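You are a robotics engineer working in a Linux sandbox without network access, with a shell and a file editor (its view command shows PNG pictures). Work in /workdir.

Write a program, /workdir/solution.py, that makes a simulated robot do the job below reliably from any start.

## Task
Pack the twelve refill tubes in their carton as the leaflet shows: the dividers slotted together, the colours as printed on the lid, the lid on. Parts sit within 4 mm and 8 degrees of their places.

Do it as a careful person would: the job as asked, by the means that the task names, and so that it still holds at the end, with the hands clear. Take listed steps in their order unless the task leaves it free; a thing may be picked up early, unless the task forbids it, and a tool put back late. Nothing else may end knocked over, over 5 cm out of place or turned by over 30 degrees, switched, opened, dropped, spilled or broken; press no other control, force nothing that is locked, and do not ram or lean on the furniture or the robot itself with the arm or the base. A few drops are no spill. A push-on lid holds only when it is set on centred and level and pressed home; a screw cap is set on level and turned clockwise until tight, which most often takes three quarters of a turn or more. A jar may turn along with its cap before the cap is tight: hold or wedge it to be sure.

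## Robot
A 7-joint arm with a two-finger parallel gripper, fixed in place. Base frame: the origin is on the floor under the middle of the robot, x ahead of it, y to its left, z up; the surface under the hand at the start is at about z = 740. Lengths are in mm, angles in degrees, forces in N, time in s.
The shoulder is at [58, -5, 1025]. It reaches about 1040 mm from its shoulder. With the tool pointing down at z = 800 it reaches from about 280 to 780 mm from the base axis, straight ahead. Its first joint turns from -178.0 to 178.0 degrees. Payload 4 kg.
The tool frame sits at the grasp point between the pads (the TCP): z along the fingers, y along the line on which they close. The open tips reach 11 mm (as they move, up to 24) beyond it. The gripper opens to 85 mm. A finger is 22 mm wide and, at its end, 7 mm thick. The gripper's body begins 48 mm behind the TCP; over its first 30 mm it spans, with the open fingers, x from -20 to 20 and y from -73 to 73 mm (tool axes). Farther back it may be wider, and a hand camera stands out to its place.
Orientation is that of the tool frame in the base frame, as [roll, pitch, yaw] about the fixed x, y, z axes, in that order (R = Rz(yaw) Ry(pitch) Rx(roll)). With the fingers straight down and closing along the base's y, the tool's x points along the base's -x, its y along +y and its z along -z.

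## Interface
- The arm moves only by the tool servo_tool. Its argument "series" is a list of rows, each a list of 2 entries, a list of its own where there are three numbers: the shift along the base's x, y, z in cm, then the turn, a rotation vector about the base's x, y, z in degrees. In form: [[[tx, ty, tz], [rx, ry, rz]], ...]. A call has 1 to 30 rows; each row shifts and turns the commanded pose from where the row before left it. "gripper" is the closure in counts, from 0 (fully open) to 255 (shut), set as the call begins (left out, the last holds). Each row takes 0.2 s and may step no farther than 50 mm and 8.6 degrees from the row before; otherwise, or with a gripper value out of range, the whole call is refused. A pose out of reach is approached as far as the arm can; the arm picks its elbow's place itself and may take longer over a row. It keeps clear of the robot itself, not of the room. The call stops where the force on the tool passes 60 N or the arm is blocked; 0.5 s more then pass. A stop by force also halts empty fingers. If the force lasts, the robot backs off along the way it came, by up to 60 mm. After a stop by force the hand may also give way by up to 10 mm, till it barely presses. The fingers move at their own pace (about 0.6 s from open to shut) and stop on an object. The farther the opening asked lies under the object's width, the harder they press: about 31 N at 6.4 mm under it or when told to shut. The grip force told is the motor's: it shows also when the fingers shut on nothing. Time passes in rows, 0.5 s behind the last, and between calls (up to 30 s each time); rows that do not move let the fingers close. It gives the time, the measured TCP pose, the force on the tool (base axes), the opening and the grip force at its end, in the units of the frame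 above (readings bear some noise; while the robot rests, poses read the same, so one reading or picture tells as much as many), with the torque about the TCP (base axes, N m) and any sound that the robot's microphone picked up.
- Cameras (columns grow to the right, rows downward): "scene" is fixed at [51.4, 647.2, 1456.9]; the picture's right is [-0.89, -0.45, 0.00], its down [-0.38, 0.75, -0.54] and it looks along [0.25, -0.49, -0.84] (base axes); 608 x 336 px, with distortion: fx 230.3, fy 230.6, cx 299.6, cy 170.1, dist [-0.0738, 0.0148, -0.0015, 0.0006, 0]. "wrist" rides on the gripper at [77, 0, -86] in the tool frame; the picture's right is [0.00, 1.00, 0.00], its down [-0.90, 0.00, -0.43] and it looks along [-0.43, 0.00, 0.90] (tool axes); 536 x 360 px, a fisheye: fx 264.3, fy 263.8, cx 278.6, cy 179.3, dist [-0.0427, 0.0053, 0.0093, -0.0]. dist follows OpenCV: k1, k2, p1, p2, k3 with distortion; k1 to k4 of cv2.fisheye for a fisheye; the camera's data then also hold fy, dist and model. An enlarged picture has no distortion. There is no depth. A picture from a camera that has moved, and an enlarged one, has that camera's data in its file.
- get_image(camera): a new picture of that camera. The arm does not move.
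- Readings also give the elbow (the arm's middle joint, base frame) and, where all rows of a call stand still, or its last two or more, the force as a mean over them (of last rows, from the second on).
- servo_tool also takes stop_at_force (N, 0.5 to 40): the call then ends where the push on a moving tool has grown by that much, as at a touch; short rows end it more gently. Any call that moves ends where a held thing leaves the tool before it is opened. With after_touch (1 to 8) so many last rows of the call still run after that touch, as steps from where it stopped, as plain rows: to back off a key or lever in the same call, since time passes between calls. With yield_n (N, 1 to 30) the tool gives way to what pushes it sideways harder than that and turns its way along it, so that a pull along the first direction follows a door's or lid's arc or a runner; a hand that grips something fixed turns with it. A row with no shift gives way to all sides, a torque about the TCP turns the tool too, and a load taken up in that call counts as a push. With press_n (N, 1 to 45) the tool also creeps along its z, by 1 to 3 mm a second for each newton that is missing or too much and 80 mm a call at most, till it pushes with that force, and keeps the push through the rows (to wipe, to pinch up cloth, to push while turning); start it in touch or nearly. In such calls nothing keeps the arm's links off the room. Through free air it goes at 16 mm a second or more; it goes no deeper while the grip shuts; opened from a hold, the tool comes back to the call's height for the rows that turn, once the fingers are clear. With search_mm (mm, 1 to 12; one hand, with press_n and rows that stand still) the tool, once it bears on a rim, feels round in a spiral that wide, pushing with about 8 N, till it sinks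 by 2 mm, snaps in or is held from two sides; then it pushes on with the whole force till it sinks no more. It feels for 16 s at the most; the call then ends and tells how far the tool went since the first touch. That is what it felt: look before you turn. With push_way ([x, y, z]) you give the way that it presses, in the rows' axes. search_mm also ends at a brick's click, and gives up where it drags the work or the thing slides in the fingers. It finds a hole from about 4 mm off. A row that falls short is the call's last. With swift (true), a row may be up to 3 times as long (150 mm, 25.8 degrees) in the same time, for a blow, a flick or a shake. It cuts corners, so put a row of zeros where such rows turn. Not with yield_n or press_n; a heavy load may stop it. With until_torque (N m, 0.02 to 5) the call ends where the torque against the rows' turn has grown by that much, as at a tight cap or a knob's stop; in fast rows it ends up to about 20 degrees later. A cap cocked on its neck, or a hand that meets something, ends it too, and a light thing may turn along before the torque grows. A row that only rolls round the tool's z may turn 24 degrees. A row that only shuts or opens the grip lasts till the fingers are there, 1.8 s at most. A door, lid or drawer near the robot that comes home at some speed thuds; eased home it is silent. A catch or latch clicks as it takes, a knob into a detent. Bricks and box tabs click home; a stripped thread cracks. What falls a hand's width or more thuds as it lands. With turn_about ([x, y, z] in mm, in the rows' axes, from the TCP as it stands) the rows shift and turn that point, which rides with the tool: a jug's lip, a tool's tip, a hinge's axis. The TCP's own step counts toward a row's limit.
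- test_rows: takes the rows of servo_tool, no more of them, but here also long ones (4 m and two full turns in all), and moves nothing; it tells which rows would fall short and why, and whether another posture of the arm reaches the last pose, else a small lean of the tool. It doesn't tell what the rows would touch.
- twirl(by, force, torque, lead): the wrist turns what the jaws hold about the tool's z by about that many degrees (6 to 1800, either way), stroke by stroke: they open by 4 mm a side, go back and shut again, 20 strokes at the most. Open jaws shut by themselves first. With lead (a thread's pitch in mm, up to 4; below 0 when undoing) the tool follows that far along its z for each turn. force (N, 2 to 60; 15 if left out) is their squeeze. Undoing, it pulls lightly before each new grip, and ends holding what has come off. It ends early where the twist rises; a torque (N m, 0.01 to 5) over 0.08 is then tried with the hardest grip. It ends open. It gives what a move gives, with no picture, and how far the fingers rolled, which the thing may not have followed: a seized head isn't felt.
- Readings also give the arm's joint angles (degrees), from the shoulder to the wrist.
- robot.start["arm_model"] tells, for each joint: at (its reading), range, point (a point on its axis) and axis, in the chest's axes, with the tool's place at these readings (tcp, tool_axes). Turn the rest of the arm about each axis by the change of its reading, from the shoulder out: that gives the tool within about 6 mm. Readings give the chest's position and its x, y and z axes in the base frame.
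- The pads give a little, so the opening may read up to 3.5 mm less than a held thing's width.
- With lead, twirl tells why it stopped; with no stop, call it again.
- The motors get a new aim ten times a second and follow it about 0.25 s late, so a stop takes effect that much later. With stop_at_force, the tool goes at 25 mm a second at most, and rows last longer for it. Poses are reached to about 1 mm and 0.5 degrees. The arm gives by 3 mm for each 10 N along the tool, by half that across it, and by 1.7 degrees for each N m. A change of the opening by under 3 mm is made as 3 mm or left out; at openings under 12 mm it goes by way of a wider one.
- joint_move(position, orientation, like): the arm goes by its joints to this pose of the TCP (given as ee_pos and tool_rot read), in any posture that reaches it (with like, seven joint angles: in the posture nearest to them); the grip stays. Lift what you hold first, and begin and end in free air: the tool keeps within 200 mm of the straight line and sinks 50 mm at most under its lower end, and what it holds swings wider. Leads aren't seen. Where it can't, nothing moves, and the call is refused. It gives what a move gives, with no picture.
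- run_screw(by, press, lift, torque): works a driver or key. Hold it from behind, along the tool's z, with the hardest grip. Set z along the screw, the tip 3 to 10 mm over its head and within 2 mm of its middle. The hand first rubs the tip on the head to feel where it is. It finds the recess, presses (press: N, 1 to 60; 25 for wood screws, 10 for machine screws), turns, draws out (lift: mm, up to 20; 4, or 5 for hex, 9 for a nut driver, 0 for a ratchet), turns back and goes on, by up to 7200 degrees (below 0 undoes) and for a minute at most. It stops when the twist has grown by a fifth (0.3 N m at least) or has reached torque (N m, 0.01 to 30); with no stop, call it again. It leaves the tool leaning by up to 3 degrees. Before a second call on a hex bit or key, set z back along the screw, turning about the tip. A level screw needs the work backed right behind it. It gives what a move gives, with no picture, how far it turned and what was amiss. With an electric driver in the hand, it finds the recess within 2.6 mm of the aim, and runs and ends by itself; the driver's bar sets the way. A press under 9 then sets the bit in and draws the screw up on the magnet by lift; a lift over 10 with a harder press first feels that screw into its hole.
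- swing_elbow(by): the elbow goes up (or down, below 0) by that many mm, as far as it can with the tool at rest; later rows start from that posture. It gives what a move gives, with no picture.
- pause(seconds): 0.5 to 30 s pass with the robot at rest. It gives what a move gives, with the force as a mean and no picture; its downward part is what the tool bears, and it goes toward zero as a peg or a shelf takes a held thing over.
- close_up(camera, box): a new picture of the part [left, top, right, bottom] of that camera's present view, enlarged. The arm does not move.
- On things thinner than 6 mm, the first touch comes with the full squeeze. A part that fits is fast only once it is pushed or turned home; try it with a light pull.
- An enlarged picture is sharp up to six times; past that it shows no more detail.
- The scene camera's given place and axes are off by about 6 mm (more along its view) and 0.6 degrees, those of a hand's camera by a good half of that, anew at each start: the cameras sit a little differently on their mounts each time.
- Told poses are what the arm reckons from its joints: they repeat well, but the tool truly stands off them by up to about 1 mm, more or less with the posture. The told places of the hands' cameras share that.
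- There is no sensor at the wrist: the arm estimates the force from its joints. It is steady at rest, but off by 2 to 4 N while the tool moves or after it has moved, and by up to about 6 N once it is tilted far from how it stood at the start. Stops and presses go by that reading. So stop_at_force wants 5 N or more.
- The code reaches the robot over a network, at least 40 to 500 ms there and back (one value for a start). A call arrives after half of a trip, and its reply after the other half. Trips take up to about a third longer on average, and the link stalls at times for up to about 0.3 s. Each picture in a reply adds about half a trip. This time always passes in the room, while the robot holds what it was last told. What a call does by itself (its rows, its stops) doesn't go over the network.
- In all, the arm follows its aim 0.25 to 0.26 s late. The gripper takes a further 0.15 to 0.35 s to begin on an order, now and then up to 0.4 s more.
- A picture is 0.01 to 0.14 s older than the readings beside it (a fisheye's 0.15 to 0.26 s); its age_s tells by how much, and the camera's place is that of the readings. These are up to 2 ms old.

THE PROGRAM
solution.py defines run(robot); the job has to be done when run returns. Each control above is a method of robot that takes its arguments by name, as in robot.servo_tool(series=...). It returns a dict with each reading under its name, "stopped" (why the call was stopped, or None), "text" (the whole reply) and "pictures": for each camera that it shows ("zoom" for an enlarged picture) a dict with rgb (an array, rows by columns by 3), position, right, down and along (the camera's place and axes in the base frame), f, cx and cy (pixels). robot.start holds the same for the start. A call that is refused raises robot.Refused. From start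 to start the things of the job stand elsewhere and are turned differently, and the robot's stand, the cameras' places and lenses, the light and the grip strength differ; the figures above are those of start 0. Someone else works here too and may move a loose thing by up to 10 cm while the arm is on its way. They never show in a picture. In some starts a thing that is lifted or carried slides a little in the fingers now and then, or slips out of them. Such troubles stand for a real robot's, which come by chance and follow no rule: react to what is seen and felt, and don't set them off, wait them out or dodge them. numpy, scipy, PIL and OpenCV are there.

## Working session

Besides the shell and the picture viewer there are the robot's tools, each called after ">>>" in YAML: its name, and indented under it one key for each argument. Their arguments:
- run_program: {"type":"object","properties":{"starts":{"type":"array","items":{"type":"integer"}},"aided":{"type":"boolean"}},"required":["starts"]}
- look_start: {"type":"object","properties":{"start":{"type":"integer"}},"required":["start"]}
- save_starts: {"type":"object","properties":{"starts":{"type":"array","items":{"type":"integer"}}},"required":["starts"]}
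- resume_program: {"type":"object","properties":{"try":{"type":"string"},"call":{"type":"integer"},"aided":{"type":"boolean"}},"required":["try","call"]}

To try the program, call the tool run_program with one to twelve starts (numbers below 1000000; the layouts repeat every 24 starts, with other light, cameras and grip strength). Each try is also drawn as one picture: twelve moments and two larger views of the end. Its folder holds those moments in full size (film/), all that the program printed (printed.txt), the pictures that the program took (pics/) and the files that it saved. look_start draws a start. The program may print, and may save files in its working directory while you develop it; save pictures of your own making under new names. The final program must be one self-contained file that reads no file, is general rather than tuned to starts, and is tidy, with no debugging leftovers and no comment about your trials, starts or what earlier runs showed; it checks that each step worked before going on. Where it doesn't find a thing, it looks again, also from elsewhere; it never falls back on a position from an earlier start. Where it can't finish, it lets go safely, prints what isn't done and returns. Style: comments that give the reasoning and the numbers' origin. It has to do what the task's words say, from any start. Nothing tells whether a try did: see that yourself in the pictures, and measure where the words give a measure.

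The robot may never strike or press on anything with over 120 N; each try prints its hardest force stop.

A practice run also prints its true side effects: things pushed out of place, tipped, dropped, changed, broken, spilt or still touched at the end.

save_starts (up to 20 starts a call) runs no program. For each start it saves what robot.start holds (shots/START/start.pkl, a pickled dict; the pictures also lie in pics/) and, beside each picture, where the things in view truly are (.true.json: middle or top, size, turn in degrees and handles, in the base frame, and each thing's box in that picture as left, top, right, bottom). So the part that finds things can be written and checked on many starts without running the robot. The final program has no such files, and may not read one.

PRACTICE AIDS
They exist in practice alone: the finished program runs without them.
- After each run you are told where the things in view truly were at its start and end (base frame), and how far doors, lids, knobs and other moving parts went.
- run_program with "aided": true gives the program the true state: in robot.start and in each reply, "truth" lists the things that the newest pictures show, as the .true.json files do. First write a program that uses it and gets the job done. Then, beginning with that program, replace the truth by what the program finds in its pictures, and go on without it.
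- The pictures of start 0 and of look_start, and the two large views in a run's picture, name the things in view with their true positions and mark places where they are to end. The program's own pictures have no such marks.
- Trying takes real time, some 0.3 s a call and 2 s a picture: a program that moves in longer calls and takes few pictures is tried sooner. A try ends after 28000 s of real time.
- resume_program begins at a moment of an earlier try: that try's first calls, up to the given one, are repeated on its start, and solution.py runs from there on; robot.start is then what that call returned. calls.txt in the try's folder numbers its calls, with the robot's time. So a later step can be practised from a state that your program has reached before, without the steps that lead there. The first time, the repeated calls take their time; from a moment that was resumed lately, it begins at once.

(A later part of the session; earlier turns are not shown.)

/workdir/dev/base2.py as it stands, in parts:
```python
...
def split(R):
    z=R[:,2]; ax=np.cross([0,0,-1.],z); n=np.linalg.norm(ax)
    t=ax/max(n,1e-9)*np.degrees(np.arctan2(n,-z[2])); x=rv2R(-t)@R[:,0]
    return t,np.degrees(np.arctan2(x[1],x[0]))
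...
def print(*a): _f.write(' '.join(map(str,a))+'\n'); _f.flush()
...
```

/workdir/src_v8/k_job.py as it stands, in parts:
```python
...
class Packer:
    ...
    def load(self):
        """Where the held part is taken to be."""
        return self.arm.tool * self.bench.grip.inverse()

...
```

View /workdir/runs/071_start1022/film.png

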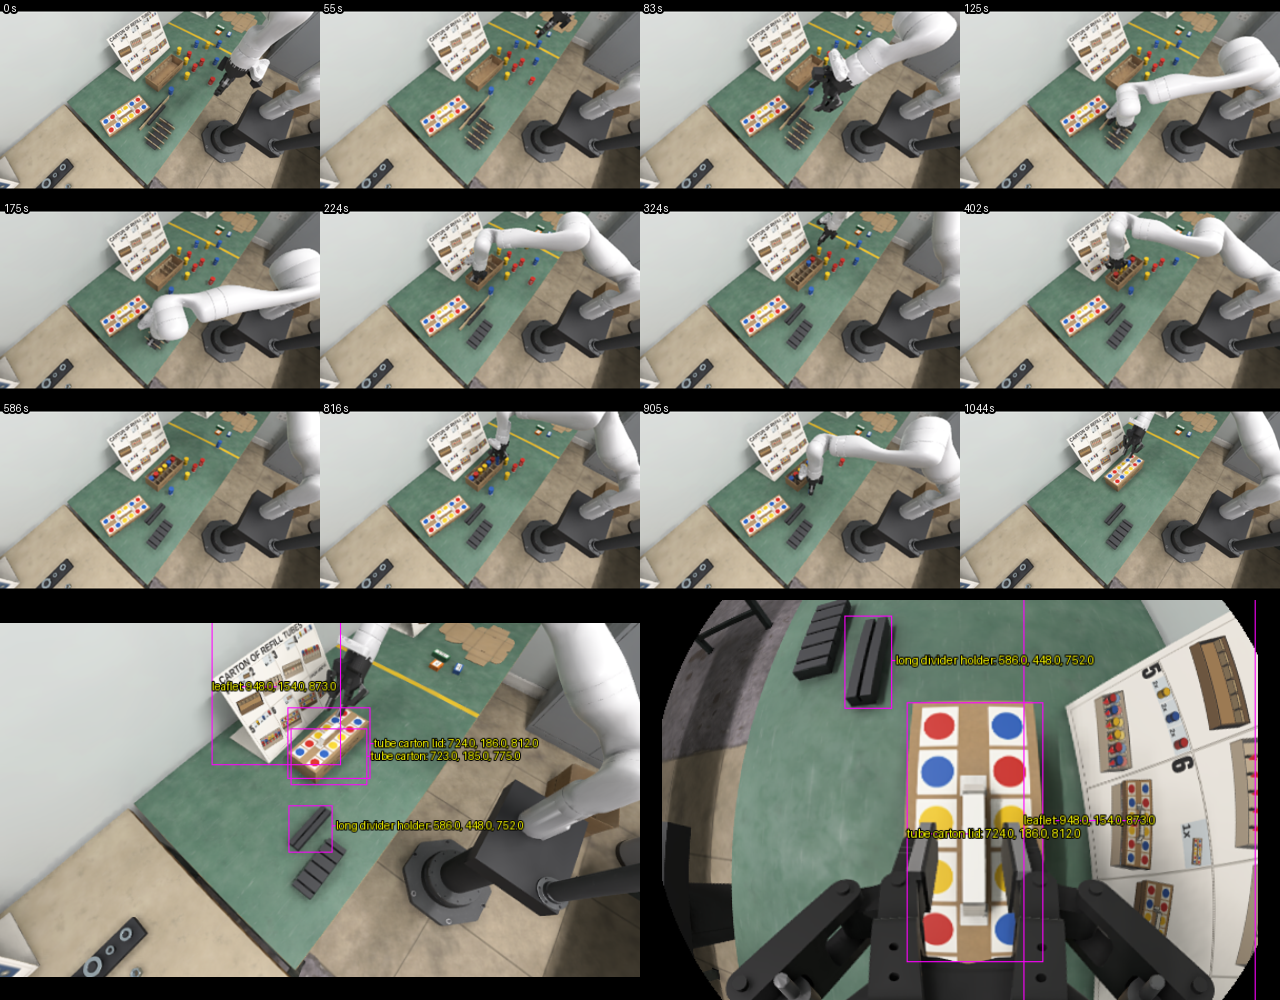

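```bash
cd /workdir; cat src/k_job.py
```

```text
# ---------------------------------------------------------------- the job

class Trouble(Exception):
    """A step went wrong in a way that looking and trying again may mend."""


class Impasse(Exception):
    """Nothing is left to try."""


class Packer:
    # Overviews as (radius from the shoulder, azimuth from the carton): a near and a far ring, then the fringe.
    OVERVIEWS = ((430, 0), (430, 40), (540, 35), (540, 0), (540, -35), (430, -40))
    FRINGE = ((470, -20), (470, 20), (470, -65), (470, 60), (620, -35), (620, 30), (380, -75), (380, 70))

    def __init__(self, robot):
        self.robot, self.arm = robot, Arm(robot)
        self.reach = self.arm.reach
        self.bench = Bench(self.reach)
        self.mount, self.mat = np.zeros(6), None

    # ---- moving

    def holds(self, grip):
        """The pads give, and a tube that hangs by its cap's edge reads thinner still."""
        return max(grip.width - 7, 1.2) < self.arm.opening < grip.width + 5

    def load(self):
        """Where the held part is taken to be."""
        return self.arm.tool * self.bench.grip.inverse()

    def check_hold(self):
        """The fingers close up on a part that slips out, and the move ends there."""
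        bench, part = self.bench, self.bench.held
        if part and not self.holds(bench.grip):
            part.pose, part.lost = self.load(), True
            bench.held = bench.grip = None
            raise Trouble(f"the {part.name} slipped out of the fingers")

    def travel(self, goal, exactly=True):
        """Up, across and down to the goal; for a look, wherever the arm gets to will do."""
        bench, arm = self.bench, self.arm
        for attempt in range(3):
            if attempt == 2 or arm.tangled:
                self.untangle()
            start, end = (bench.lifted(tool, arm.opening) for tool in (arm.tool, goal))
            poses = bench.way_across(arm, start, end)
            if start.p[2] > arm.tool.p[2] + 1:
                poses = arm.way(arm.tool, start, 20.0, arc=False) + poses
            if end.p[2] > goal.p[2] + 1:
                poses += arm.way(end, goal, arc=False)
            arrived = arm.follow(poses)
            self.check_hold()
            if not arrived and np.linalg.norm(arm.last["contact_force"]) > 20 or "force" in str(arm.last["stopped"]):
                bench.headroom = TUBE_HEIGHT    # nothing that can fall on the carton stands higher
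            arm.raise_elbow()
            if arrived or attempt and not exactly:
                return
        raise Trouble("the arm did not get through: " + str(arm.last["stopped"] or "out of reach"))

    def untangle(self):
        """Brings the joints back to the posture that Reach reckons with. A joint move strays by up to 200 mm
        and sinks by up to 50, so it begins near the robot and 60 mm over the leaflet's top."""
        arm, (radius, azimuth) = self.arm, self.reach.polar(self.arm.tool.p)
        LOG('UNTANGLE')
        self.rise()
        arm.straight(Pose(self.reach.point(min(radius, 540), azimuth, self.bench.table + 325), arm.tool.R))
        if arm.tool.p[2] > self.bench.table + 300:
            outlook = self.bench.outlook(540, np.clip(azimuth, -70, 70))
            arm.follow(arm.way(arm.tool, outlook))
            arm.unwind(outlook)
        self.check_hold()

    def feel(self, *goals, force=8):
        """Lines up over the first goal and feels its way through them at 20 mm/s; gives how far short it ended.
        8 N is clear of the 4 N by which the force reading strays."""
        arm = self.arm
        arm.straight(Pose((*goals[0].p[:2], arm.tool.p[2]), goals[0].R))
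        self.check_hold()
        legs = zip((arm.tool,) + goals, goals)
        arm.follow([pose for start, end in legs for pose in arm.way(start, end, 4.0, arc=False)], stop_at_force=force)
        self.check_hold()
        return float(np.linalg.norm(arm.tool.p - goals[-1].p))

    def rise(self, back=UP):
        """Backs off 20 mm, then goes up to where it passes over everything."""
        arm = self.arm
        clear = arm.tool.shifted(20 * back)
        arm.follow(arm.way(arm.tool, clear, 10.0, arc=False)
                   + arm.way(clear, self.bench.lifted(clear, arm.opening), 15.0, arc=False))
        self.check_hold()

    def let_go(self, pose):
        """Opens just enough, and leaves the part to be looked at in the pose it was meant to have."""
        bench, part, grip = self.bench, self.bench.held, self.bench.grip
        self.arm.grip(grip.release)
        bench.held = bench.grip = None
        part.pose, part.known = pose, False
        self.rise(part.approach(pose, grip))

    # ---- looking

    def look(self):
        picture = self.robot.get_image(camera="wrist")["pictures"]["wrist"]
        sight = Sight(picture, self.arm.tool, self.arm.opening, self.mat).remount(self.mount)
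        self.mat = sight.mat
        return sight

    def past_load(self, sight):
        part = self.bench.held
        return sight.without([self.load()(1.05 * box_corners(*part.body[0]))]) if part else sight

    def overview(self, radius, azimuth):
        self.travel(self.bench.outlook(radius, azimuth), exactly=False)
        return self.past_load(self.look())

    def look_round(self, point, wider=0.0):
        """Three close sights of a point, from its left, its front and its right."""
        radius, azimuth = self.reach.polar(point)
        sights = []
        for side, lean, back in ((-1, 0, 30), (0, 20, 50 + 2 * wider), (1, 0, 30)):
            spot = self.reach.point(np.clip(radius - back, 370, 640 - back), azimuth, self.bench.table + 185)
            axes = hand_axes(azimuth + 80 * side, lean, azimuth)
            self.travel(Pose(spot + side * wider * heading(azimuth + 90), axes), exactly=False)
            sights.append(self.look())
        return sights

    def watch_tubes(self, sights, point):
        """Brings the loose tubes round a point up to date, for they may have been moved into the way."""
        plan = Plan(point, 130)
        for colour in COLOURS:
            for tube in self.bench.loose(colour)[:1]:
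                tube.search(sights, plan)

    def sweep(self, thing):
        """Sights in which to look for a thing, and the point they are about: from over its last place, from
        close by if it fell, and then from ever farther overviews."""
        azimuth = self.reach.polar(self.bench.carton.pose.p)[1]
        spots, sights = [(radius, azimuth + by) for radius, by in self.FRINGE + self.OVERVIEWS], []
        if thing.pose:
            radius, toward = self.reach.polar(thing.pose.p)
            spots.sort(key=lambda spot: np.linalg.norm(self.reach.point(spot[0] + 90, spot[1], 0) - thing.pose.p))
            spots[:0] = [(min(radius - 60, 620), toward + by) for by in (-7, 7)]
        if thing.lost:
            yield self.look_round(thing.pose.p, 45), thing.pose.p
        for radius, toward in spots:
            sights.append(self.overview(radius, toward))
            if len(sights) > 1 or not thing.lost:
                yield sights[-4:], self.reach.point(radius + 130, toward, 0)

    def find(self, thing):
        """A part that is not found as it should stand is taken to have fallen, and the round is made once more."""
        thing.lost = thing.lost or isinstance(thing, Part) and thing.pose is not None and not thing.is_ready()
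        for _ in range(2):
            for sights, middle in self.sweep(thing):
                thing.search(sights, Plan(middle, 450, 2.5))
                if thing.lost:
                    thing.search_fallen(sights[-3:], self.look_round)
                if thing.known:
                    return
            thing.lost = isinstance(thing, Part) and thing.pose is not None
        raise Impasse(f"the {thing.name} was not found")

    def work_azimuth(self):
        """Which way the red and blue things on the mat lie in the scene camera's picture."""
        scene = Sight(self.robot.start["pictures"]["scene"])
        on_mat = cv2.blur(scene.fields["mat"], (25, 25)) > 0.3
        rows, columns = np.nonzero(on_mat & (np.maximum(scene.fields["red"], scene.fields["blue"]) > 0.7))
        polar = map(self.reach.polar, scene.on_level(np.column_stack([columns, rows]), TABLE + TUBE_HEIGHT / 2))
        near = [azimuth for radius, azimuth in polar if 300 < radius < 950 and abs(azimuth) < 110]
        return float(np.percentile(near, 75) if len(near) > 20 else self.reach.polar(self.arm.tool.p)[1])

    def survey(self):
        """Finds the carton, calibrates the camera on it, and finds everything round it."""
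        bench, carton = self.bench, self.bench.carton
        sights = []
        for azimuth in self.work_azimuth() + np.array([0, 35, -35, 70, -70, 105, -105]):
            sights.append(self.overview(470, azimuth))
            carton.search(sights, Plan(self.reach.point(600, azimuth, 0), 450, 2.5))
            if carton.known:
                break
        else:
            raise Impasse("the carton was not found")
        azimuth = self.reach.polar(carton.pose.p)[1]
        sights += [self.overview(radius, azimuth + by) for radius, by in self.OVERVIEWS]
        middle = self.reach.point(600, azimuth, 0)
        bench.leaflet.search(sights, Plan(middle, 500, 4.0))
        sights += self.look_round(carton.pose.p)
        self.mount, carton.pose = calibrate(sights, carton.pose)
        bench.table = carton.pose.p[2]
        sights = [sight.remount(self.mount) for sight in sights]
        LOG('mount', self.mount, carton.pose, fit(sights, carton_outline, carton.pose)[1:])
        plan = Plan(middle, 600, 2.5)
        bench.note_mat(sights, plan)
        for thing in [bench.lid, *bench.racks] + bench.tubes[::4]:
            thing.search(sights, plan)
        LOG('unknown', [part.name for part in bench.parts if not part.known])
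        if not bench.lid.known:
            self.find(bench.lid)

    # ---- taking and putting

    def choose(self, parts, place):
        """A part and a grip for it, and whether it can go straight to the place or has to be set down on the way.
        Parts that have gone astray come first. One that cannot be taken is moved to where that may go better:
        at once if it is in the carton, else when there is no other."""
        bench = self.bench
        known = sorted((part for part in parts if part.known), key=lambda part: part.rank(place))
        inside = [part for part in known if bench.carton.covers(part.corners().mean(0))]
        for group, stuck in (([part for part in known if part.astray()], inside), (known, known)):
            for part in group:
                grip = part.is_ready() and bench.plan(part, part.pose, [bench.carton.pose * place], part.drop)
                if grip:
                    return part, grip, True
            for part in group:
                for targets, drop in bench.rests(part) if bench.frees(part, np.zeros(3)) else ():
                    grip = bench.plan(part, part.pose, targets, drop)
                    if grip:
                        return part, grip, False
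            for part in stuck:
                if self.dislodge(part):
                    part.known, part.lost = False, not part.steady()
                    raise Trouble(f"the {part.name} could not be taken where it lay")
        raise Impasse(f"there is no way to take the {parts[0].name}")

    def dislodge(self, part):
        """Moves a part that cannot be taken; False if that cannot be done either. A drag slips on a sloping
        part and takes along the light rack under one, so there a push is tried first. What did not shift it
        the last time comes last."""
        bench, centre = self.bench, part.corners().mean(0)
        if isinstance(part, Tube) and part.is_ready() or isinstance(part, Divider) and part.racked:
            return False

        def drag():
            return any(self.slide(part, shift) for shift in bench.ways_out(part))

        face = part.pose.R[:, np.ptp(part.body[0], axis=0).argmin()]
        sloping = abs(face[2]) < 0.95 or bench.on_rack(part)
        in_vain = sum(np.linalg.norm(centre - earlier) < 8 for earlier in bench.stuck)
        bench.stuck.append(centre)
        return self.shove(part) or drag() if (sloping + in_vain) % 2 else drag() or self.shove(part)

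    def shove(self, part):
        """Pushes a part with the shut fingertips; False if the hand has no way there."""
        path = self.bench.best_shove(part)
        if path:
            self.arm.grip(0)
            self.travel(self.bench.raised(path[0], 0))
            self.feel(*path)
            self.rise(unit(4 * UP + unit(path[0].p - path[1].p)))
        return bool(path)

    def slide(self, part, shift):
        """Drags a part along with the shut fingertips resting on it; False if the hand has no way there."""
        bench, arm = self.bench, self.arm
        touch, stroke = bench.best_touch(part, shift)
        LOG('SLIDE', part.name, shift, stroke, touch, touch and lean_and_yaw(touch.R))
        if not touch:
            return False
        arm.grip(0)
        self.travel(bench.raised(touch, 0))
        if self.feel(touch.shifted(UP)) < 6:
            start = arm.tool.p
            arm.follow([arm.tool] * 4, press_n=7, push_way=[0, 0, -1])
            # The press and the friction each put the arm up to 2 mm off, which the next stroke makes up for.
            for _ in range(4):
                rest = (start + stroke - arm.tool.p) * (1, 1, 0)
                if np.linalg.norm(rest) < 0.7 or np.linalg.norm(arm.last["contact_force"]) > 20:
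                    break
                arm.straight(arm.tool.shifted(rest), step=4.0, press_n=7, push_way=[0, 0, -1])
            part.pose = part.pose.shifted((arm.tool.p - start) * (1, 1, 0))
        self.rise()
        return True

    def take(self, part, grip):
        """Looks at the part from above and again between the fingers, and closes them."""
        bench, arm = self.bench, self.arm
        if abs(arm.opening - grip.spread) > 2:
            arm.grip(grip.spread)
        self.travel(bench.way_in(part, part.pose, grip)[0])
        sights, expected = [self.look()], part.pose
        self.watch_tubes(sights, expected.p)
        if part.is_ready():
            part.note(part.confirm(sights, part.pose))
        if not part.known or apart(part.pose, expected) > 10:
            part.lost = not (part.known or part.steady())
            raise Trouble(f"the {part.name} was not where it had been seen")
        _, near, tool = bench.way_in(part, part.pose, grip)
        if bench.room(tool, grip.spread, bench.around(part)) < -0.5:
            raise Trouble(f"something stood too near the {part.name}")
        # The height of a part that lies on another is less sure, so the fingers go on by 2.5 mm or till they touch.
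        extra = 0.0 if part.is_ready() else np.clip(lowest(hand_boxes(grip.width), tool) - bench.table, 0, 2.5)
        short = self.feel(near, tool.shifted(extra * unit(tool.p - near.p))) - extra
        if 3 < short < part.depth_to_spare(grip):
            arm.straight(arm.tool.shifted(UP * 4))
            short = 0.0
        if short > 3 or part.is_ready() and part.has_left(self.look()):
            fault = f"the {part.name} was not between the fingers"
        else:
            arm.grip(0)
            if self.holds(grip):
                bench.held, bench.grip, part.known = part, part.settled(grip.at(part.pose.inverse() * arm.tool)), False
                for other in bench.parts:
                    if other.known and not other.is_ready():    # it may have leaned on this one
                        other.known = clearance(part.body, part.pose, other.pose(other.shape)) >= 10
                self.rise(part.approach(part.pose, grip))
                return
            fault = f"the fingers closed to {arm.opening:.0f} mm on the {part.name}"
            arm.grip(grip.spread)
        bench.misses.append(tool)
        part.known = False
        self.rise(part.approach(part.pose, grip))
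        raise Trouble(fault)

    def aim(self, part, place):
        """Brings the held part near its place, and looks at both. Gives the pose that it is to have, and how
        far short of that the fingers have to let go."""
        bench, carton = self.bench, self.bench.carton
        for _ in range(4):
            if not carton.known:
                self.find(carton)
            _, target, height = bench.best_put(part, bench.grip, [carton.pose * place], part.drop)
            if not target:
                raise Trouble(f"there is no way to put the {part.name} in as it is held")
            sights, expected, grip = [], carton.pose, bench.grip
            for _ in range(3):
                self.travel(bench.viewpoint(sights) if sights else bench.raised(target * grip, grip.width, part, grip))
                sight = self.look()
                LOG('HELD', self.robot.n, part.name, self.load())
                seen = part.in_hand(sight, self.load())
                if seen:
                    LOG('in hand', self.load().local(seen.p), turn_of(self.load().R.T @ seen.R))
                    bench.grip = grip.at(seen.inverse() * self.arm.tool)
                sights.append(self.past_load(sight))
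                # Past the lid the rim shows poorly, so the pose seen with an empty hand is kept if it still holds.
                stays = part is bench.lid and carton.stays(sights)
                carton.note(expected if stays else carton.confirm(sights, expected))
                if carton.known:
                    break
            if carton.known and apart(carton.pose, expected) < 8 and apart(bench.grip, grip) < 8:
                return carton.pose * expected.inverse() * target, height
        raise Trouble("the carton was not where it had been seen")

    def put(self, part, place):
        """Lowers the part into its place, lets go if it got there, and looks where it is."""
        bench, arm, carton = self.bench, self.arm, self.bench.carton
        target, height = self.aim(part, place)
        grip, goal = bench.grip, target * bench.grip
        # Aiming 1.5 mm low makes sure that a part which can reach the floor does.
        self.feel(goal.shifted(UP * (height or -1.5)))
        left = arm.tool.p[2] - goal.p[2]
        LOG('left', part.name, height, left)
        arrived = left < part.leeway
        if arrived and part is bench.lid:
            # Pressed home with 25 N, under which the arm gives 7.5 mm; if it goes all the way, nothing is under it.
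            arrived = not arm.straight(goal.shifted(-UP * 14), step=2.0, stop_at_force=25)
            self.check_hold()
            part.pressed = arrived
        elif arrived:
            arrived = not carton.has_left(self.past_load(self.look()))
        if not arrived:
            carton.known = False
            self.back_out(part)
            raise Trouble(f"the {part.name} missed its place, {left:.0f} mm short of home")
        self.let_go(target)
        if isinstance(part, Divider) and left > 3:
            self.tamp(target, grip)
        part.note(part.confirm([self.look()], target, FREE if part is bench.lid else None))
        part.lost = not part.known
        LOG('placed', part.known and (carton.pose * place).local(part.pose.p))

    def back_out(self, part):
        """Draws back a part that has missed. A short divider that has turned in the fingers can wedge between
        the walls and take the light carton along; it is then set back, and rocked to one side or the other."""
        carton, stop, foot = self.bench.carton, self.arm.tool, self.load().shifted(-UP * DIVIDER_HEIGHT)
        self.rise()
        for rock in (10, -10) if part.name == "short divider" else ():
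            stayed = carton.confirm([self.past_load(self.look())], carton.pose)
            if stayed and apart(stayed, carton.pose) < 8:
                return
            self.feel(stop)
            self.arm.straight(foot.nudged([0, 0, 0, 0, rock, 0]) * foot.inverse() * self.arm.tool, 2.0, stop_at_force=8)
            self.rise()

    def tamp(self, pose, grip):
        """Follows a divider that was let go early down with one of the shut fingertips."""
        self.arm.grip(0)
        self.feel(pose * Grip(grip.shifted((0, 3.5, 0)), 0, 0, 0).down_to(-2), force=15)
        self.rise()

    def set_down(self):
        """Puts the held part on the best of its resting places, else where it was taken."""
        bench, part, grip = self.bench, self.bench.held, self.bench.grip
        options = (bench.best_put(part, grip, targets, drop) for targets, drop in bench.rests(part))
        _, target, height = next((option for option in options if option[1]), (0, part.pose, 0.0))
        LOG('SET DOWN', part.name, target, height)
        self.travel(bench.raised(target * grip, grip.width, part, grip))
        sights = [self.past_load(self.look())]
        self.watch_tubes(sights, target.p)
        rack = next((rack for rack in bench.racks
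                     if rack.pose and clearance(rack.body, rack.pose, target(part.shape)) < 4), None)
        if rack:
            seat = rack.pose.inverse() * target
            rack.refresh(sights)
            if apart(rack.pose * seat, target) > 25:
                raise Trouble("the rack was not where it had been seen")
            target = rack.pose * seat
        if part is not bench.lid and clearance(part.body, target, bench.obstacles(rack)) < -1.2:
            raise Trouble(f"the spot for the {part.name} was taken")
        self.feel((target * grip).shifted(UP * (height or -1.5)))
        self.let_go(target)
        part.note(part.confirm([self.look()], target) if part.is_ready() else None)
        part.lost = not part.known

    def install(self, parts, place):
        """Brings one of these parts to the place; after a mishap it takes stock and goes on from there."""
        bench, lid = self.bench, self.bench.lid
        if bench.packed_at(place):
            return
        parts = [part for part in parts if not part.packed]
        for _ in range(20):
            try:
                if bench.held:
                    self.set_down()
                # A falling part may have shifted the carton; a fallen lid may hide it, and is taken up first.
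                hidden = lid in parts and not (lid.known and lid.steady() and not lid.astray())
                if not hidden and (not bench.carton.known or any(part.lost for part in parts)):
                    self.find(bench.carton)
                for part in parts:
                    if not part.known and (part.pose or not any(other.known for other in parts)):
                        self.find(part)
                    if part.sits(place):
                        part.packed, part.place = True, place
                        bench.forget_mishaps()
                        return
                part, grip, direct = self.choose(parts, place)
                LOG('TAKE', part.name, part.pose, direct)
                self.take(part, grip)
                if direct:
                    self.put(part, place)
            except Trouble as trouble:
                print("Again:", trouble)
        raise Impasse(f"a {parts[0].name} would not go in")

    def inspect(self):
        """Looks at all tubes before the lid hides them, and gives those that stand off the middle of their cells.
        2.5 mm leaves 1.5 of the task's 4 to the camera's error."""
        bench, carton = self.bench, self.bench.carton
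        sights = self.look_round(carton.pose.p)
        carton.note(carton.confirm(sights, carton.pose))
        if not carton.known:
            self.find(carton)
            sights = self.look_round(carton.pose.p)
        for tube in bench.tubes:
            tube.note(tube.confirm(sights, tube.now()))
            tube.packed = tube.sits(tube.place)
        LOG('inspect', [np.round(tube.off(tube.place)[:2], 1).tolist() if tube.known else None for tube in bench.tubes])
        return [tube for tube in bench.tubes if tube.packed and np.linalg.norm(tube.off(tube.place)) > 2.5]

    def pack(self):
        """In the leaflet's order: short dividers, long divider, back row, front row, lid."""
        bench = self.bench
        self.survey()
        for parts in (bench.dividers[:-1], bench.dividers[-1:]):
            for place in parts[0].places:
                self.install(parts, place)
        away = bench.carton.pose.R[:, 1] @ (bench.carton.pose.p - self.reach.shoulder)
        cells = sorted(zip(Tube.places, bench.lid.colours), key=lambda cell: -away * cell[0].p[1])
        for rounds_left in (3, 2, 1, 0):
            for place, colour in cells:
                self.install(bench.loose(colour), place)
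            askew = self.inspect()
            if not rounds_left or not askew and not bench.loose():
                break
            for tube in askew:
                self.slide(tube, (tube.now().p - tube.pose.p) * (1, 1, 0))
        if bench.loose():
            raise Impasse("the tubes would not stay in their cells")
        for tube in askew:
            print(f"Not done: a {tube.name} stays {np.linalg.norm(tube.off(tube.place)):.1f} mm off its cell's middle")
        self.install([bench.lid], Lid.places[0])

    def withdraw(self):
        """Sets down what is still held, if need be on whatever is under it, and takes the hand well clear."""
        bench = self.bench
        for _ in range(3):
            if bench.held:
                with suppress(Trouble):
                    self.set_down()
        if bench.held:
            self.feel(self.arm.tool.shifted(UP * (bench.table - lowest(bench.held.body, self.load()))))
            self.let_go(self.load())
        self.rise()
        self.arm.straight(self.arm.tool.shifted(UP * 40))


def run(robot):
    packer = Packer(robot)
    for step in (packer.pack, packer.withdraw):
        try:
            step()
        except Exception as reason:     # whatever ends the job, the hand still has to let go and come clear
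            print(f"Stopped ({type(reason).__name__}): {reason}")
    left = [part.name for part in packer.bench.parts if not part.packed]
    print("Not packed: " + ", ".join(left) if left else "Packed.")
```

```bash
cd /workdir; cat src/j_bench.py; python3 - <<'E'
import glob,json
F=sorted(glob.glob('/workdir/runs/071_start1022/pics/*_wrist.json'),key=lambda f:int(f.split('/')[-1].split('_')[0]))
out=[]
for f in F:
    d=json.load(open(f)); p=d['position']
    if p[1]<-200: out.append((f.split('/')[-1].split('_')[0],[round(x) for x in p]))
print(out)
E
```

```text
# ---------------------------------------------------------------- what is on the table, and ways between

class Bench:
    """What is known of the table and the hand's load, and the poses and ways that keep the hand clear."""

    def __init__(self, reach):
        self.reach, self.table = reach, TABLE
        self.carton, self.leaflet, self.lid = Carton(self), Leaflet(self), Lid(self)
        self.racks = Rack(self, 28.0, 79.0), Rack(self, 71.5, 18.0)
        self.dividers = [Divider(self, self.racks[0], SHORT, k * RACK_PITCH) for k in range(-2, 3)]
        self.dividers.append(Divider(self, self.racks[1], LONG, 0.0))
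        self.tubes = [Tube(self, colour) for colour in COLOURS for _ in range(4)]
        self.parts = self.dividers + self.tubes + [self.lid]
        self.bare = self.brink = None
        self.held = self.grip = None
        self.forget_mishaps()

    def forget_mishaps(self):
        """They tell of the present part only: room to add over the carton, grips that failed, places where it stuck."""
        self.headroom, self.misses, self.stuck = 0.0, [], []

    def loose(self, colour=None):
        return [tube for tube in self.tubes if colour in (None, tube.colour) and not tube.packed]

    def packed_at(self, place):
        return any(part.packed and part.place is place for part in self.parts)

    def obstacles(self, *without):
        """Points on all else; a thing that is missed in a picture may yet be where it was."""
        things = [thing for thing in self.parts + [self.carton, self.leaflet, *self.racks]
                  if thing.pose and not thing.lost and thing not in (self.held, *without)]
        return np.vstack([np.zeros((0, 3))] + [thing.now()(thing.shape) for thing in things])

    def note_mat(self, sights, plan):
        """Its outline, drawn in by 20 mm, and the bare spots in easy reach where something could be set down."""
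        mat = plan.mean_under(plan.colour(sights, self.table, "mat"), sheet_of(30, 30), 0) > 0.8
        self.brink = ConvexHull(plan.xy[mat]).equations
        spots = plan.xy[::8, ::8][mat[::8, ::8]]
        self.bare = np.array([(*xy, self.table) for xy in spots if 400 < self.reach.polar(xy)[0] < 600]).reshape(-1, 3)

    def inset(self, points):
        """How far each point is inside that outline."""
        return -(points[..., :2] @ self.brink[:, :2].T + self.brink[:, 2]).max(-1)

    def free_spots(self, part, count=4):
        """The bare spots with most room, up to the 100 mm that a leaning hand needs; near ones first."""
        room = cKDTree(self.obstacles(part)[:, :2]).query(self.bare[:, :2])[0].clip(0, 100)
        spots = []
        for spot in self.bare[np.argsort(np.linalg.norm(self.bare - self.carton.pose.p, axis=1) / 8 - room)]:
            if len(spots) < count and all(np.linalg.norm(spot - other) > 60 for other in spots):
                spots.append(spot)
        return spots

    def room(self, tool, opening, points):
        """The gap from the points to the hand and to the space between its pads; the fingertips may just
        touch the table."""
        boxes = hand_boxes(opening)
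        boxes[[0, 1], 0, 1] *= -1
        near = points[np.linalg.norm(points - tool((0, 0, -90)), axis=1) < 200]
        return min(clearance(boxes, tool, near), lowest(boxes, tool) - self.table + 2)

    def skyline(self, *without):
        """The height of the carton's rim, or of a part that has fallen on it."""
        high = [part for part in self.parts if part.pose and part.pose.p[2] > self.table + RACKED + 3
                and not (part.packed or part.lost) and part not in (self.held, *without)]
        return max([self.table + CARTON[2] + self.headroom] + [part.pose(part.shape)[:, 2].max() for part in high])

    def raised(self, tool, opening, part=None, grip=None):
        """The pose straight above at which the hand passes 18 mm over the skyline, and its load 32 mm,
        as that may slide down by 23."""
        low = lowest(hand_boxes(opening), tool) - 18
        if part:
            low = min(low, lowest(part.body, tool * grip.inverse()) - 32)
        return tool.shifted(UP * max(self.skyline(part) - low, 0))

    def lifted(self, tool, opening):
        """The same, with what the hand holds now."""
        return self.raised(tool, opening, self.held, self.grip)

    def strain(self, *tools):
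        """A cost for postures near the arm's limits, infinite beyond them."""
        cost = 0.0
        for tool in tools:
            if not self.reach.allows(tool):
                return np.inf
            spare, _, twist, bend, roll = self.reach.posture(tool)
            straightness = 0.15 * max(25 - spare, 0) + 0.3 * max(25 - bend, 0)
            cost = max(cost, (roll / 105) ** 4 + (twist / 70) ** 4 + straightness)
        return cost

    def way_in(self, part, pose, grip):
        """Where the hand looks at a part from, where it begins the last stretch, and where it grips."""
        tool = pose * grip
        near = tool.shifted(30 * part.approach(pose, grip))
        return self.raised(near, grip.spread).shifted(UP * part.look_from), near, tool

    def around(self, part):
        """What the hand has to keep clear of when it takes a part; a racked one's grips allow for the rack."""
        return self.obstacles(part, *[part.rack] if isinstance(part, Divider) and part.racked else [])

    def best_take(self, part, pose, grip, points, limit):
        """From which side to apply a grip, as (cost, grip); (limit, None) if no side costs less."""
        options = []
        for angle in part.turns(pose):
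            turned = grip.at(Pose.flat(0, 0, 0, angle) * grip)
            if (pose * turned).R[2, 2] < -0.4 and self.reach.allows(pose * turned):
                way = self.way_in(part, pose, turned)
                missed = sum(np.exp(-apart(way[2], miss) / 30) for miss in self.misses)
                if missed < 2.2 or part.is_ready():     # a fallen one is better moved than tried a fourth time
                    cost = self.strain(*way, self.raised(way[2], grip.width, part, turned)) + 16 * missed
                    options.append((cost, turned, way))
        best = (limit, None)
        for cost, turned, way in sorted(options, key=lambda option: option[0]):
            if cost >= best[0]:
                break
            gap = min(self.room(tool, grip.spread, points) for tool in way[1:])
            cost += 1.5 * max(7 - gap, 0)
            if gap > 0.5 and cost < best[0]:
                best = (cost, turned)
        return best

    def best_put(self, part, grip, targets, drop, limit=np.inf):
        """How to set a held part on one of the targets, as (cost, the target as the part is turned for it, the
        height over it, `drop` at most, at which the fingers still have room to open)."""
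        points, options = self.obstacles(part), []
        for target in targets:
            for turned in (spun(target, angle) for angle in part.turns(target)):
                tool = turned * grip
                if self.reach.allows(tool):
                    options.append((self.strain(tool, self.raised(tool, grip.width, part, grip)), turned))
        best = (limit, None, None)
        for cost, target in sorted(options, key=lambda option: option[0]):
            def fits(height):
                return self.room((target * grip).shifted(UP * height), grip.release, points) > 1.5
            heights = [height for height in np.arange(drop, -0.1, -1) if cost + 0.5 * height < best[0]]
            if heights and fits(heights[0]):
                height = heights[bisect_left(heights, True, key=lambda height: not fits(height)) - 1]
                best = (cost + 0.5 * height, target, height)
        return best

    def plan(self, part, pose, targets, drop):
        """The grip that serves best both to take the part from a pose and to put it on one of the targets."""
        points = self.around(part) if pose is part.pose else self.obstacles(part)
        least, best = np.inf, None
        for cost, grip in sorted(part.grips(pose), key=lambda option: option[0]):
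            if cost >= least:
                break
            taking, turned = self.best_take(part, pose, grip, points, least - cost)
            if turned:
                putting, target, _ = self.best_put(part, part.settled(turned), targets, drop, least - cost - taking)
                if target:
                    least, best = cost + taking + putting, turned
        LOG('plan', part.name, pose, least, best and np.round(lean_and_yaw(best.R)[0]), best and best.p)
        return best

    def rests(self, part):
        """Lists of places to set a part down, each with the drop it allows: first those from which it can be
        packed, then those from which it can be brought to the first, then any."""
        ready, halfway = part.rests()
        yield ready, 1.0
        points = self.obstacles(part)
        yield [pose for pose in halfway
               if clearance(part.body, pose, points) > -1 and self.plan(part, pose, ready, 1.0)], 9.0
        yield part.asides(), 9.0

    def frees(self, part, shift):
        """Whether the part could be gripped and lifted after a shift. A flat divider may have slid under one that
        overhangs its rack, and would lift that out."""
        pose, points = part.pose.shifted(shift), self.obstacles(part)
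        over = [other.pose(other.shape) for other in self.dividers if other.racked and other.pose and other is not part]
        flat = np.ptp(part.corners()[:, 2]) < 8
        if over and flat and clearance(part.body, pose.shifted(UP * 12), np.vstack(over)) < 3:
            return False
        return any(self.best_take(part, pose, grip, points, np.inf)[1] for _, grip in part.grips(pose))

    def best_touch(self, part, shift):
        """The hand's pose with its shut tips on top of a part, and the stroke that it can make from there toward
        the shift; (None, None) if there is none."""
        points, own, boxes, best = self.obstacles(part), part.pose(part.shape), hand_boxes(0), (np.inf, None, None)
        options = [(off + cost, top, *way) for (off, top), (cost, *way) in product(part.tops(), part.strokes(shift))]
        for cost, top, axes, stroke in sorted(options, key=lambda option: option[0]):
            tool = Grip(Pose(top - axes[:, 2] * tip_reach(0), axes), 0, 0, 0).down_to(top[2])
            if cost >= best[0] or min(self.room(tool.shifted(UP * 12 + by), 0, points) for by in (0, stroke)) < 0:
                continue
            while clearance(boxes, tool, own) < -0.5:
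                tool = tool.shifted(UP)
            gap = min(self.room(pose, 0, points) for pose in (tool, tool.shifted(stroke)))
            cost += self.strain(tool, tool.shifted(stroke), self.raised(tool, 0)) + 1.5 * max(7 - gap, 0)
            if gap > 0.5 and cost < best[0]:
                best = (cost, tool, stroke)
        return best[1:]

    def gap_after(self, part, shift, points):
        """The room round a part after a shift; None if it would run into something or come near the table's edge."""
        gaps = [clearance(part.body, part.pose.shifted(share * shift), points) for share in np.linspace(0, 1, 8)]
        centre = part.corners().mean(0)
        if min(gaps) > min(gaps[0], 5) - 2 and self.inset(centre + shift) > min(self.inset(centre), 25) - 1:
            return gaps[-1]
        return None

    def on_rack(self, part):
        return any(clearance(rack.body, rack.pose, part.pose(part.shape)) < 4 for rack in self.racks if rack.pose)

    def ways_out(self, part):
        """Level shifts to drag a part by: first those that free it, and of them those toward room and easy reach.
        A rack that it touches may come along, and has to stay within 50 mm."""
        points, centre, options = self.obstacles(part), part.corners().mean(0), []
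        for length, angle in product((30,) if self.on_rack(part) else (70, 30), range(0, 360, 15)):
            shift = length * heading(self.carton.pose.yaw + angle)
            gap = self.gap_after(part, shift, points)
            if gap is not None:
                stretch = abs(self.reach.polar(centre + shift)[0] - 550)
                options.append((stretch * length / 70 - min(gap, 40) - length, shift))
        shifts = [shift for _, shift in sorted(options, key=lambda option: option[0])]
        yield from (shift for shift in shifts[:12] if self.frees(part, shift))
        yield from shifts

    def best_shove(self, part):
        """Where the shut fingertips begin and end a push on a fallen part; None if there is no room.
        Best is a push that frees it, as by a finger's width past its neighbours; then one that takes it right
        off what it lies on."""
        points, own, boxes = self.obstacles(part), part.pose(part.shape), hand_boxes(0)
        azimuth, best = self.reach.polar(part.pose.p)[1], (np.inf, None)
        for axis, length in part.pushes():
            way = unit(part.pose.R @ axis * (1, 1, 0))
            end = part.pose(part.body[0].mean(0) - axis * part.body[0, 1])
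            if self.gap_after(part, way * length, points) is None:
                continue
            worth = 15 if length > 100 else 0 if self.frees(part, way * length) else 60 - length
            leans = [(0, 0), *product((20, 40), (azimuth, bearing(way) - 90, bearing(way) + 90))]
            for aside, low, yaw, (lean, toward) in product((0, -8, 8, -16, 16), (12, 6, 1), range(0, 360, 90), leans):
                axes = hand_axes(bearing(way) + yaw, lean, toward)
                tips = end + aside * np.cross(UP, way)
                tool = Grip(Pose(tips - axes[:, 2] * tip_reach(0), axes), 0, 0, 0).down_to(end[2] - low)
                strain = self.strain(tool, tool.shifted(way * length), self.raised(tool, 0))
                cost = worth + 0.3 * (abs(aside) + lean - low) + strain
                if cost < best[0] and clearance(boxes, tool, own) < -3:
                    back = next(by for by in range(100) if clearance(boxes, tool.shifted(-way * by), own) > 0)
                    path = [tool.shifted(way * (by - back)) for by in np.linspace(-6, length, 8)]
                    gap = min(self.room(pose, 0, points) for pose in path)
                    if gap > 1 and cost + max(5 - gap, 0) < best[0]:
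                        best = (cost + max(5 - gap, 0), (path[0], path[-1]))
        LOG('shove', part.pose, best[0], *(best[1] or ()))
        return best[1]

    def gap_to_all(self, opening):
        """A function that gives, for a raised pose of the hand, the gap that it and its load keep to all else."""
        part, grip = self.held, self.grip
        points = self.obstacles(part)
        tall = points[points[:, 2] > self.table + CARTON[2] + 5]

        def gap(tool):
            load = clearance(part.body, tool * grip.inverse(), tall) if part else np.inf
            return min(self.room(tool, opening, points), load)
        return gap

    def outlook(self, radius, azimuth):
        """The hand's pose for a wide view. The camera looks 25 degrees back along the hand; the lean swings it
        outward. Nearer than 380 mm the upper arm would stand upright, where joints 1 and 3 line up; higher, or
        farther to the left, the forearm would meet the post on the robot's stand."""
        azimuth = np.clip(azimuth, -110, 100)
        lean, height = (np.interp(radius, (380, 540), span) for span in ((0, 35), (280, 320)))
        return Pose(self.reach.point(max(radius, 380), azimuth, self.table + height), hand_axes(azimuth, lean, azimuth))

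    def viewpoint(self, sights):
        """A new place near the last sight's from which a side and an end of the carton will show past the load."""
        sight, gap = sights[-1], self.gap_to_all(sights[-1].opening)
        rims = [self.carton.pose(edges.points) for edges in carton_outline()]

        def cost(shift):
            seen = [sight.sees(rim - shift).sum() for rim in rims]
            return np.linalg.norm(shift) / 15 - min(sum(seen[:2]), 50) - 3 * min(max(seen[2:]), 20)

        ticks = range(-180, 181, 30)
        spots = (sight.tool.shifted(shift) for shift in sorted(product(ticks, ticks, (0, 40)), key=cost))
        return next((spot for spot in spots if all(np.linalg.norm(spot.p - s.tool.p) > 50 for s in sights)
                     and self.reach.allows(spot, 3) and gap(spot) > 12), sight.tool)

    def way_across(self, arm, start, end):
        """Poses between two raised ones; drawn in toward the robot where the leaflet is in the way, and higher
        where a leaning hand would come into line with the forearm."""
        gap = self.gap_to_all(arm.opening)

        def detour(tool, inward, upward):
            radius, azimuth = self.reach.polar(tool.p)
            height = max(tool.p[2], min(tool.p[2] + upward, self.table + 320))
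            return Pose(self.reach.point(max(radius - inward, min(radius, 420)), azimuth, height), tool.R)

        wanted, ways = min(15.0, gap(start), gap(end)) - 1, []
        for by in sorted(product((0, 50, 100, 170, 250), (0, 70, 150, 230)), key=sum):
            a, b = detour(start, *by), detour(end, *by)
            poses = [self.lifted(tool, arm.opening) for tool in arm.way(a, b)]
            if any(by):
                poses = arm.way(start, a, arc=False) + poses + arm.way(b, end, arc=False)
            fault = sum(not self.reach.allows(tool, 3) for tool in poses) + max(wanted - min(map(gap, poses)), 0)
            ways.append((fault, poses))
            if not fault:
                break
        if min(w[0] for w in ways): LOG('way fault', [round(float(w[0]), 1) for w in ways])
        return min(ways, key=lambda way: way[0])[1]
[('017', [506, -200, 1132]), ('033', [395, -388, 1150]), ('039', [659, -208, 1175]), ('181', [759, -212, 959]), ('184', [757, -212, 893]), ('216', [668, -241, 968]), ('219', [669, -240, 901]), ('270', [637, -354, 945]), ('275', [493, -409, 1012]), ('277', [488, -265, 1032]), ('279', [621, -204, 1011]), ('281', [492, -408, 1011]), ('283', [487, -263, 1032]), ('285', [620, -203, 1011]), ('290', [601, -277, 969]), ('294', [492, -409, 1011]), ('296', [488, -264, 1032]), ('298', [620, -204, 1011]), ('301', [492, -408, 1011]), ('303', [487, -264, 1032]), ('305', [620, -203, 1010]), ('309', [546, -362, 969]), ('312', [600, -275, 969]), ('321', [493, -408, 1012]), ('323', [488, -262, 1032]), ('326', [620, -202, 1011]), ('328', [495, -407, 1012]), ('330', [488, -263, 1032]), ('332', [621, -202, 1010]), ('337', [596, -272, 970]), ('339', [600, -276, 970]), ('341', [596, -272, 969])]
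```

```bash
cd /workdir; python3 - <<'E'
import cv2,numpy as np
ns=['270','275','277','279','290','309','312','337','339','341']
T=[]
for n in ns:
    a=cv2.imread(f'runs/071_start1022/pics/{n}_wrist.png'); cv2.putText(a,n,(4,16),0,0.6,(0,255,255),2); T.append(a)
while len(T)%3: T.append(0*T[0])
cv2.imwrite('tmp/a.png',np.vstack([np.hstack(T[i:i+3]) for i in range(0,len(T),3)]))
E
grep -n "^class Tube" src/i_parts.py; sed -n '/^class Tube/,/^class Lid/p' src/i_parts.py
```

```text
561:class Tube(Part):
class Tube(Part):
    play = (9, 9, 3)
    drop, leeway = 34.0, 36.0   # on the dividers it would stop 40 short
    postures, strays_by = [turn((0, 90, 0))], np.inf
    body = np.array([[(-TUBE_RADIUS, -TUBE_RADIUS, -TUBE_HEIGHT / 2), (TUBE_RADIUS, TUBE_RADIUS, TUBE_HEIGHT / 2)]])
    shape = np.vstack([ring(TUBE_RADIUS, 32) + UP * z for z in (30, 18, 6, -6, -18, -30)] + [ring(8, 8) + UP * 30])
    places = [Pose((dot[0], np.sign(dot[1]) * ROW, FLOOR + TUBE_HEIGHT / 2)) for dot in lid_dots()]

    def __init__(self, bench, colour):
        super().__init__(bench)
        self.colour, self.name = colour, colour + " tube"

    def free(self, pose):
        return UPRIGHT if stands(pose) else FLAT

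    def outline(self, sight, pose):
        """In a cell only the cap shows."""
        carton = self.bench.carton
        in_cell = stands(pose) and carton.covers(pose.p) and pose.p[2] < carton.pose.p[2] + TUBE_HEIGHT
        return tube_outline(self.colour, sight, pose)[:1 if in_cell else 3]

    @staticmethod
    def plausible(agree, visible):
        """Glare may hide the cap's edge, and another tube the foot."""
        if agree[1:].sum() >= max(20, 0.85 * visible[1:].sum()):
            return True
        return agree.sum() >= max(8, 0.5 * visible.sum()) and agree[0] >= 0.25 * visible[0]

    def search(self, sights, plan):
        """Brings all loose tubes of this colour up to date, as far as the sights show the plan's square."""
        bench = self.bench
        tubes = [tube for tube in bench.loose(self.colour) if tube is not bench.held]
        # The lid's dots and a lying tube can look like a standing one.
        blinds = [bench.carton, bench.lid]
        lying = [tube.pose.p for tube in tubes if tube.known and not stands(tube.pose)]
        found = [self.confirm(sights, guess) for guess in search_tubes(sights, plan, bench.table, self.colour)
                 if not any(thing.known and thing.covers(guess.p) for thing in blinds)
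                 and all(np.linalg.norm(guess.p - p) > 45 for p in lying)]
        found, unseen = [pose for pose in found if pose], []
        for tube in tubes:
            same = [pose for pose in found if tube.known and np.linalg.norm(pose.p - tube.pose.p) < 20]
            found = [pose for pose in found if pose not in same]
            if same:
                tube.note(same[0])
                continue
            if tube.known and plan.covers(tube.pose.p) and any(s.sees(tube.pose(tube.shape)).all() for s in sights):
                seen = tube.confirm(sights, tube.pose)
                tube.note(seen)
                if seen:
                    continue
            unseen.append(tube)
        # A tube more than expected is one that was lost, or else one that came here from out of sight.
        for pose in found:
            if unseen:
                tube = min(unseen, key=lambda t: (t.known, np.linalg.norm(t.pose.p - pose.p) if t.pose else 500))
                if tube.lost and not tube.surely_stands(sights, pose):
                    continue
                if not tube.known or np.linalg.norm(tube.pose.p - pose.p) < 130:
                    tube.note(pose)
                    unseen.remove(tube)

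    def surely_stands(self, sights, pose):
        """One that fell may lean on something with its cap where a standing one's would be; its foot tells."""
        _, agree, visible = self.match(sights, pose)
        return agree[1:].sum() >= max(10, 0.7 * visible[1:].sum())

    def in_hand(self, sight, believed):
        """Only after a clear slide, and only if both cap and foot show: one alone leaves its distance open."""
        pose, agree, _ = self.best_match([sight], [believed.shifted(-UP * slide) for slide in SLIDES], SHIFT)
        return pose if agree[0] >= 4 and agree[1:2].sum() >= 8 and np.linalg.norm(pose.p - believed.p) > 7 else None

    def note(self, pose):
        """How a standing one is turned does not matter."""
        super().note(Pose(pose.p) if pose and stands(pose) else pose)

    def lookalikes(self):
        return [tube for tube in self.bench.tubes if tube.colour == self.colour] + [self.bench.lid, self.bench.leaflet]

    def probes(self, eyes):
        """The pale base tells its foot from its cap."""
        coloured = np.vstack([ring(12, 6) + UP * z for z in (-19, -4, 11, 26)])
        return [(self.colour, coloured, 0.77), ("base", ring(9, 6) - UP * 27, 0.23)]

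    def at_rest(self, sights, pose):
        """With its y level, so that the fingers close level too."""
        y = unit(np.cross(UP, pose.R[:, 2]) + 1e-6)
        return Pose(pose.p, np.column_stack([np.cross(y, pose.R[:, 2]), y, pose.R[:, 2]]))

    def turns(self, pose):
        return range(0, 360, 10) if stands(pose) or pose.tilt > 170 else (0, 180)

    def grips(self, pose):
        """Deep, for it may slide by 23 mm; by the cap alone where there is no room for that. A lying one is
        taken with the hand leaning toward its cap, so that it can be stood up with a lean the other way; one
        that is upside down is taken from its foot, to be laid down."""
        width = 2 * TUBE_RADIUS
        if stands(pose):
            for depth, lean in product((28, 18, 11, 6), range(0, 51, 10)):
                grip = pinch(UP * (TUBE_HEIGHT / 2 - depth), (width, 48.0 if depth > 11 else 37.0, 36.5), lean)
                yield 0.3 * lean + 28 - depth, grip
        else:
            for z, lean, spread in product((0, 12, -12), range(-180, 180, 10), (48.0, 38.0)):
                grip = pinch(UP * z, (width, spread, 40.0), lean, 0, 6)
                yield 0.2 * abs(abs(lean) - 45) + 0.2 * abs(z) + 0.5 * (48 - spread), grip

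    def settled(self, grip):
        """Held from its foot, it is taken to be turned so that the fingers will close level when it lies."""
        square = wrap(90 - bearing(grip.R[:, 1]), 180) if grip.R[2, 2] > 0 else 0
        return grip.at(Pose.flat(0, 0, 0, square) * grip)

    def rank(self, place):
        """Far ones are held askew, which the carton's middle leaves more room for than its ends."""
        return self.bench.reach.polar(self.pose.p)[0] * (1 if abs(place.p[0]) > 2.2 * PITCH else -1)

    def tops(self):
        return [(0.0, self.pose.p + UP * (TUBE_HEIGHT / 2 if stands(self.pose) else TUBE_RADIUS))]

    def strokes(self, shift):
        """A standing one tips over unless the fingers bear on the trailing side of its cap. So their width lies
        along the stroke and leans by 3 degrees into it; any lean for reach goes across it."""
        if not stands(self.pose):
            yield from super().strokes(shift)
            return
        for aside, across, flip in product(range(-48, 49, 12), range(-15, 16, 3), (0, 180)):
            way = bearing(shift) + aside
            axes = turn(across * heading(way)) @ hand_axes(way + flip, 3, way)
            yield 0.5 * abs(aside) + abs(across), axes, heading(way) * (shift @ heading(way))

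    def rests(self):
        """Standing on a free spot; and, on the way there, lying with the cap toward the robot."""
        spots = self.bench.free_spots(self)
        return ([Pose(spot + UP * TUBE_HEIGHT / 2) for spot in spots],
                [Pose(spot + UP * TUBE_RADIUS, turn((0, 0, self.bench.reach.polar(spot)[1] + by)) @ self.postures[0])
                 for spot, by in product(spots, (180, 135, -135))])


class Lid(Part):
```

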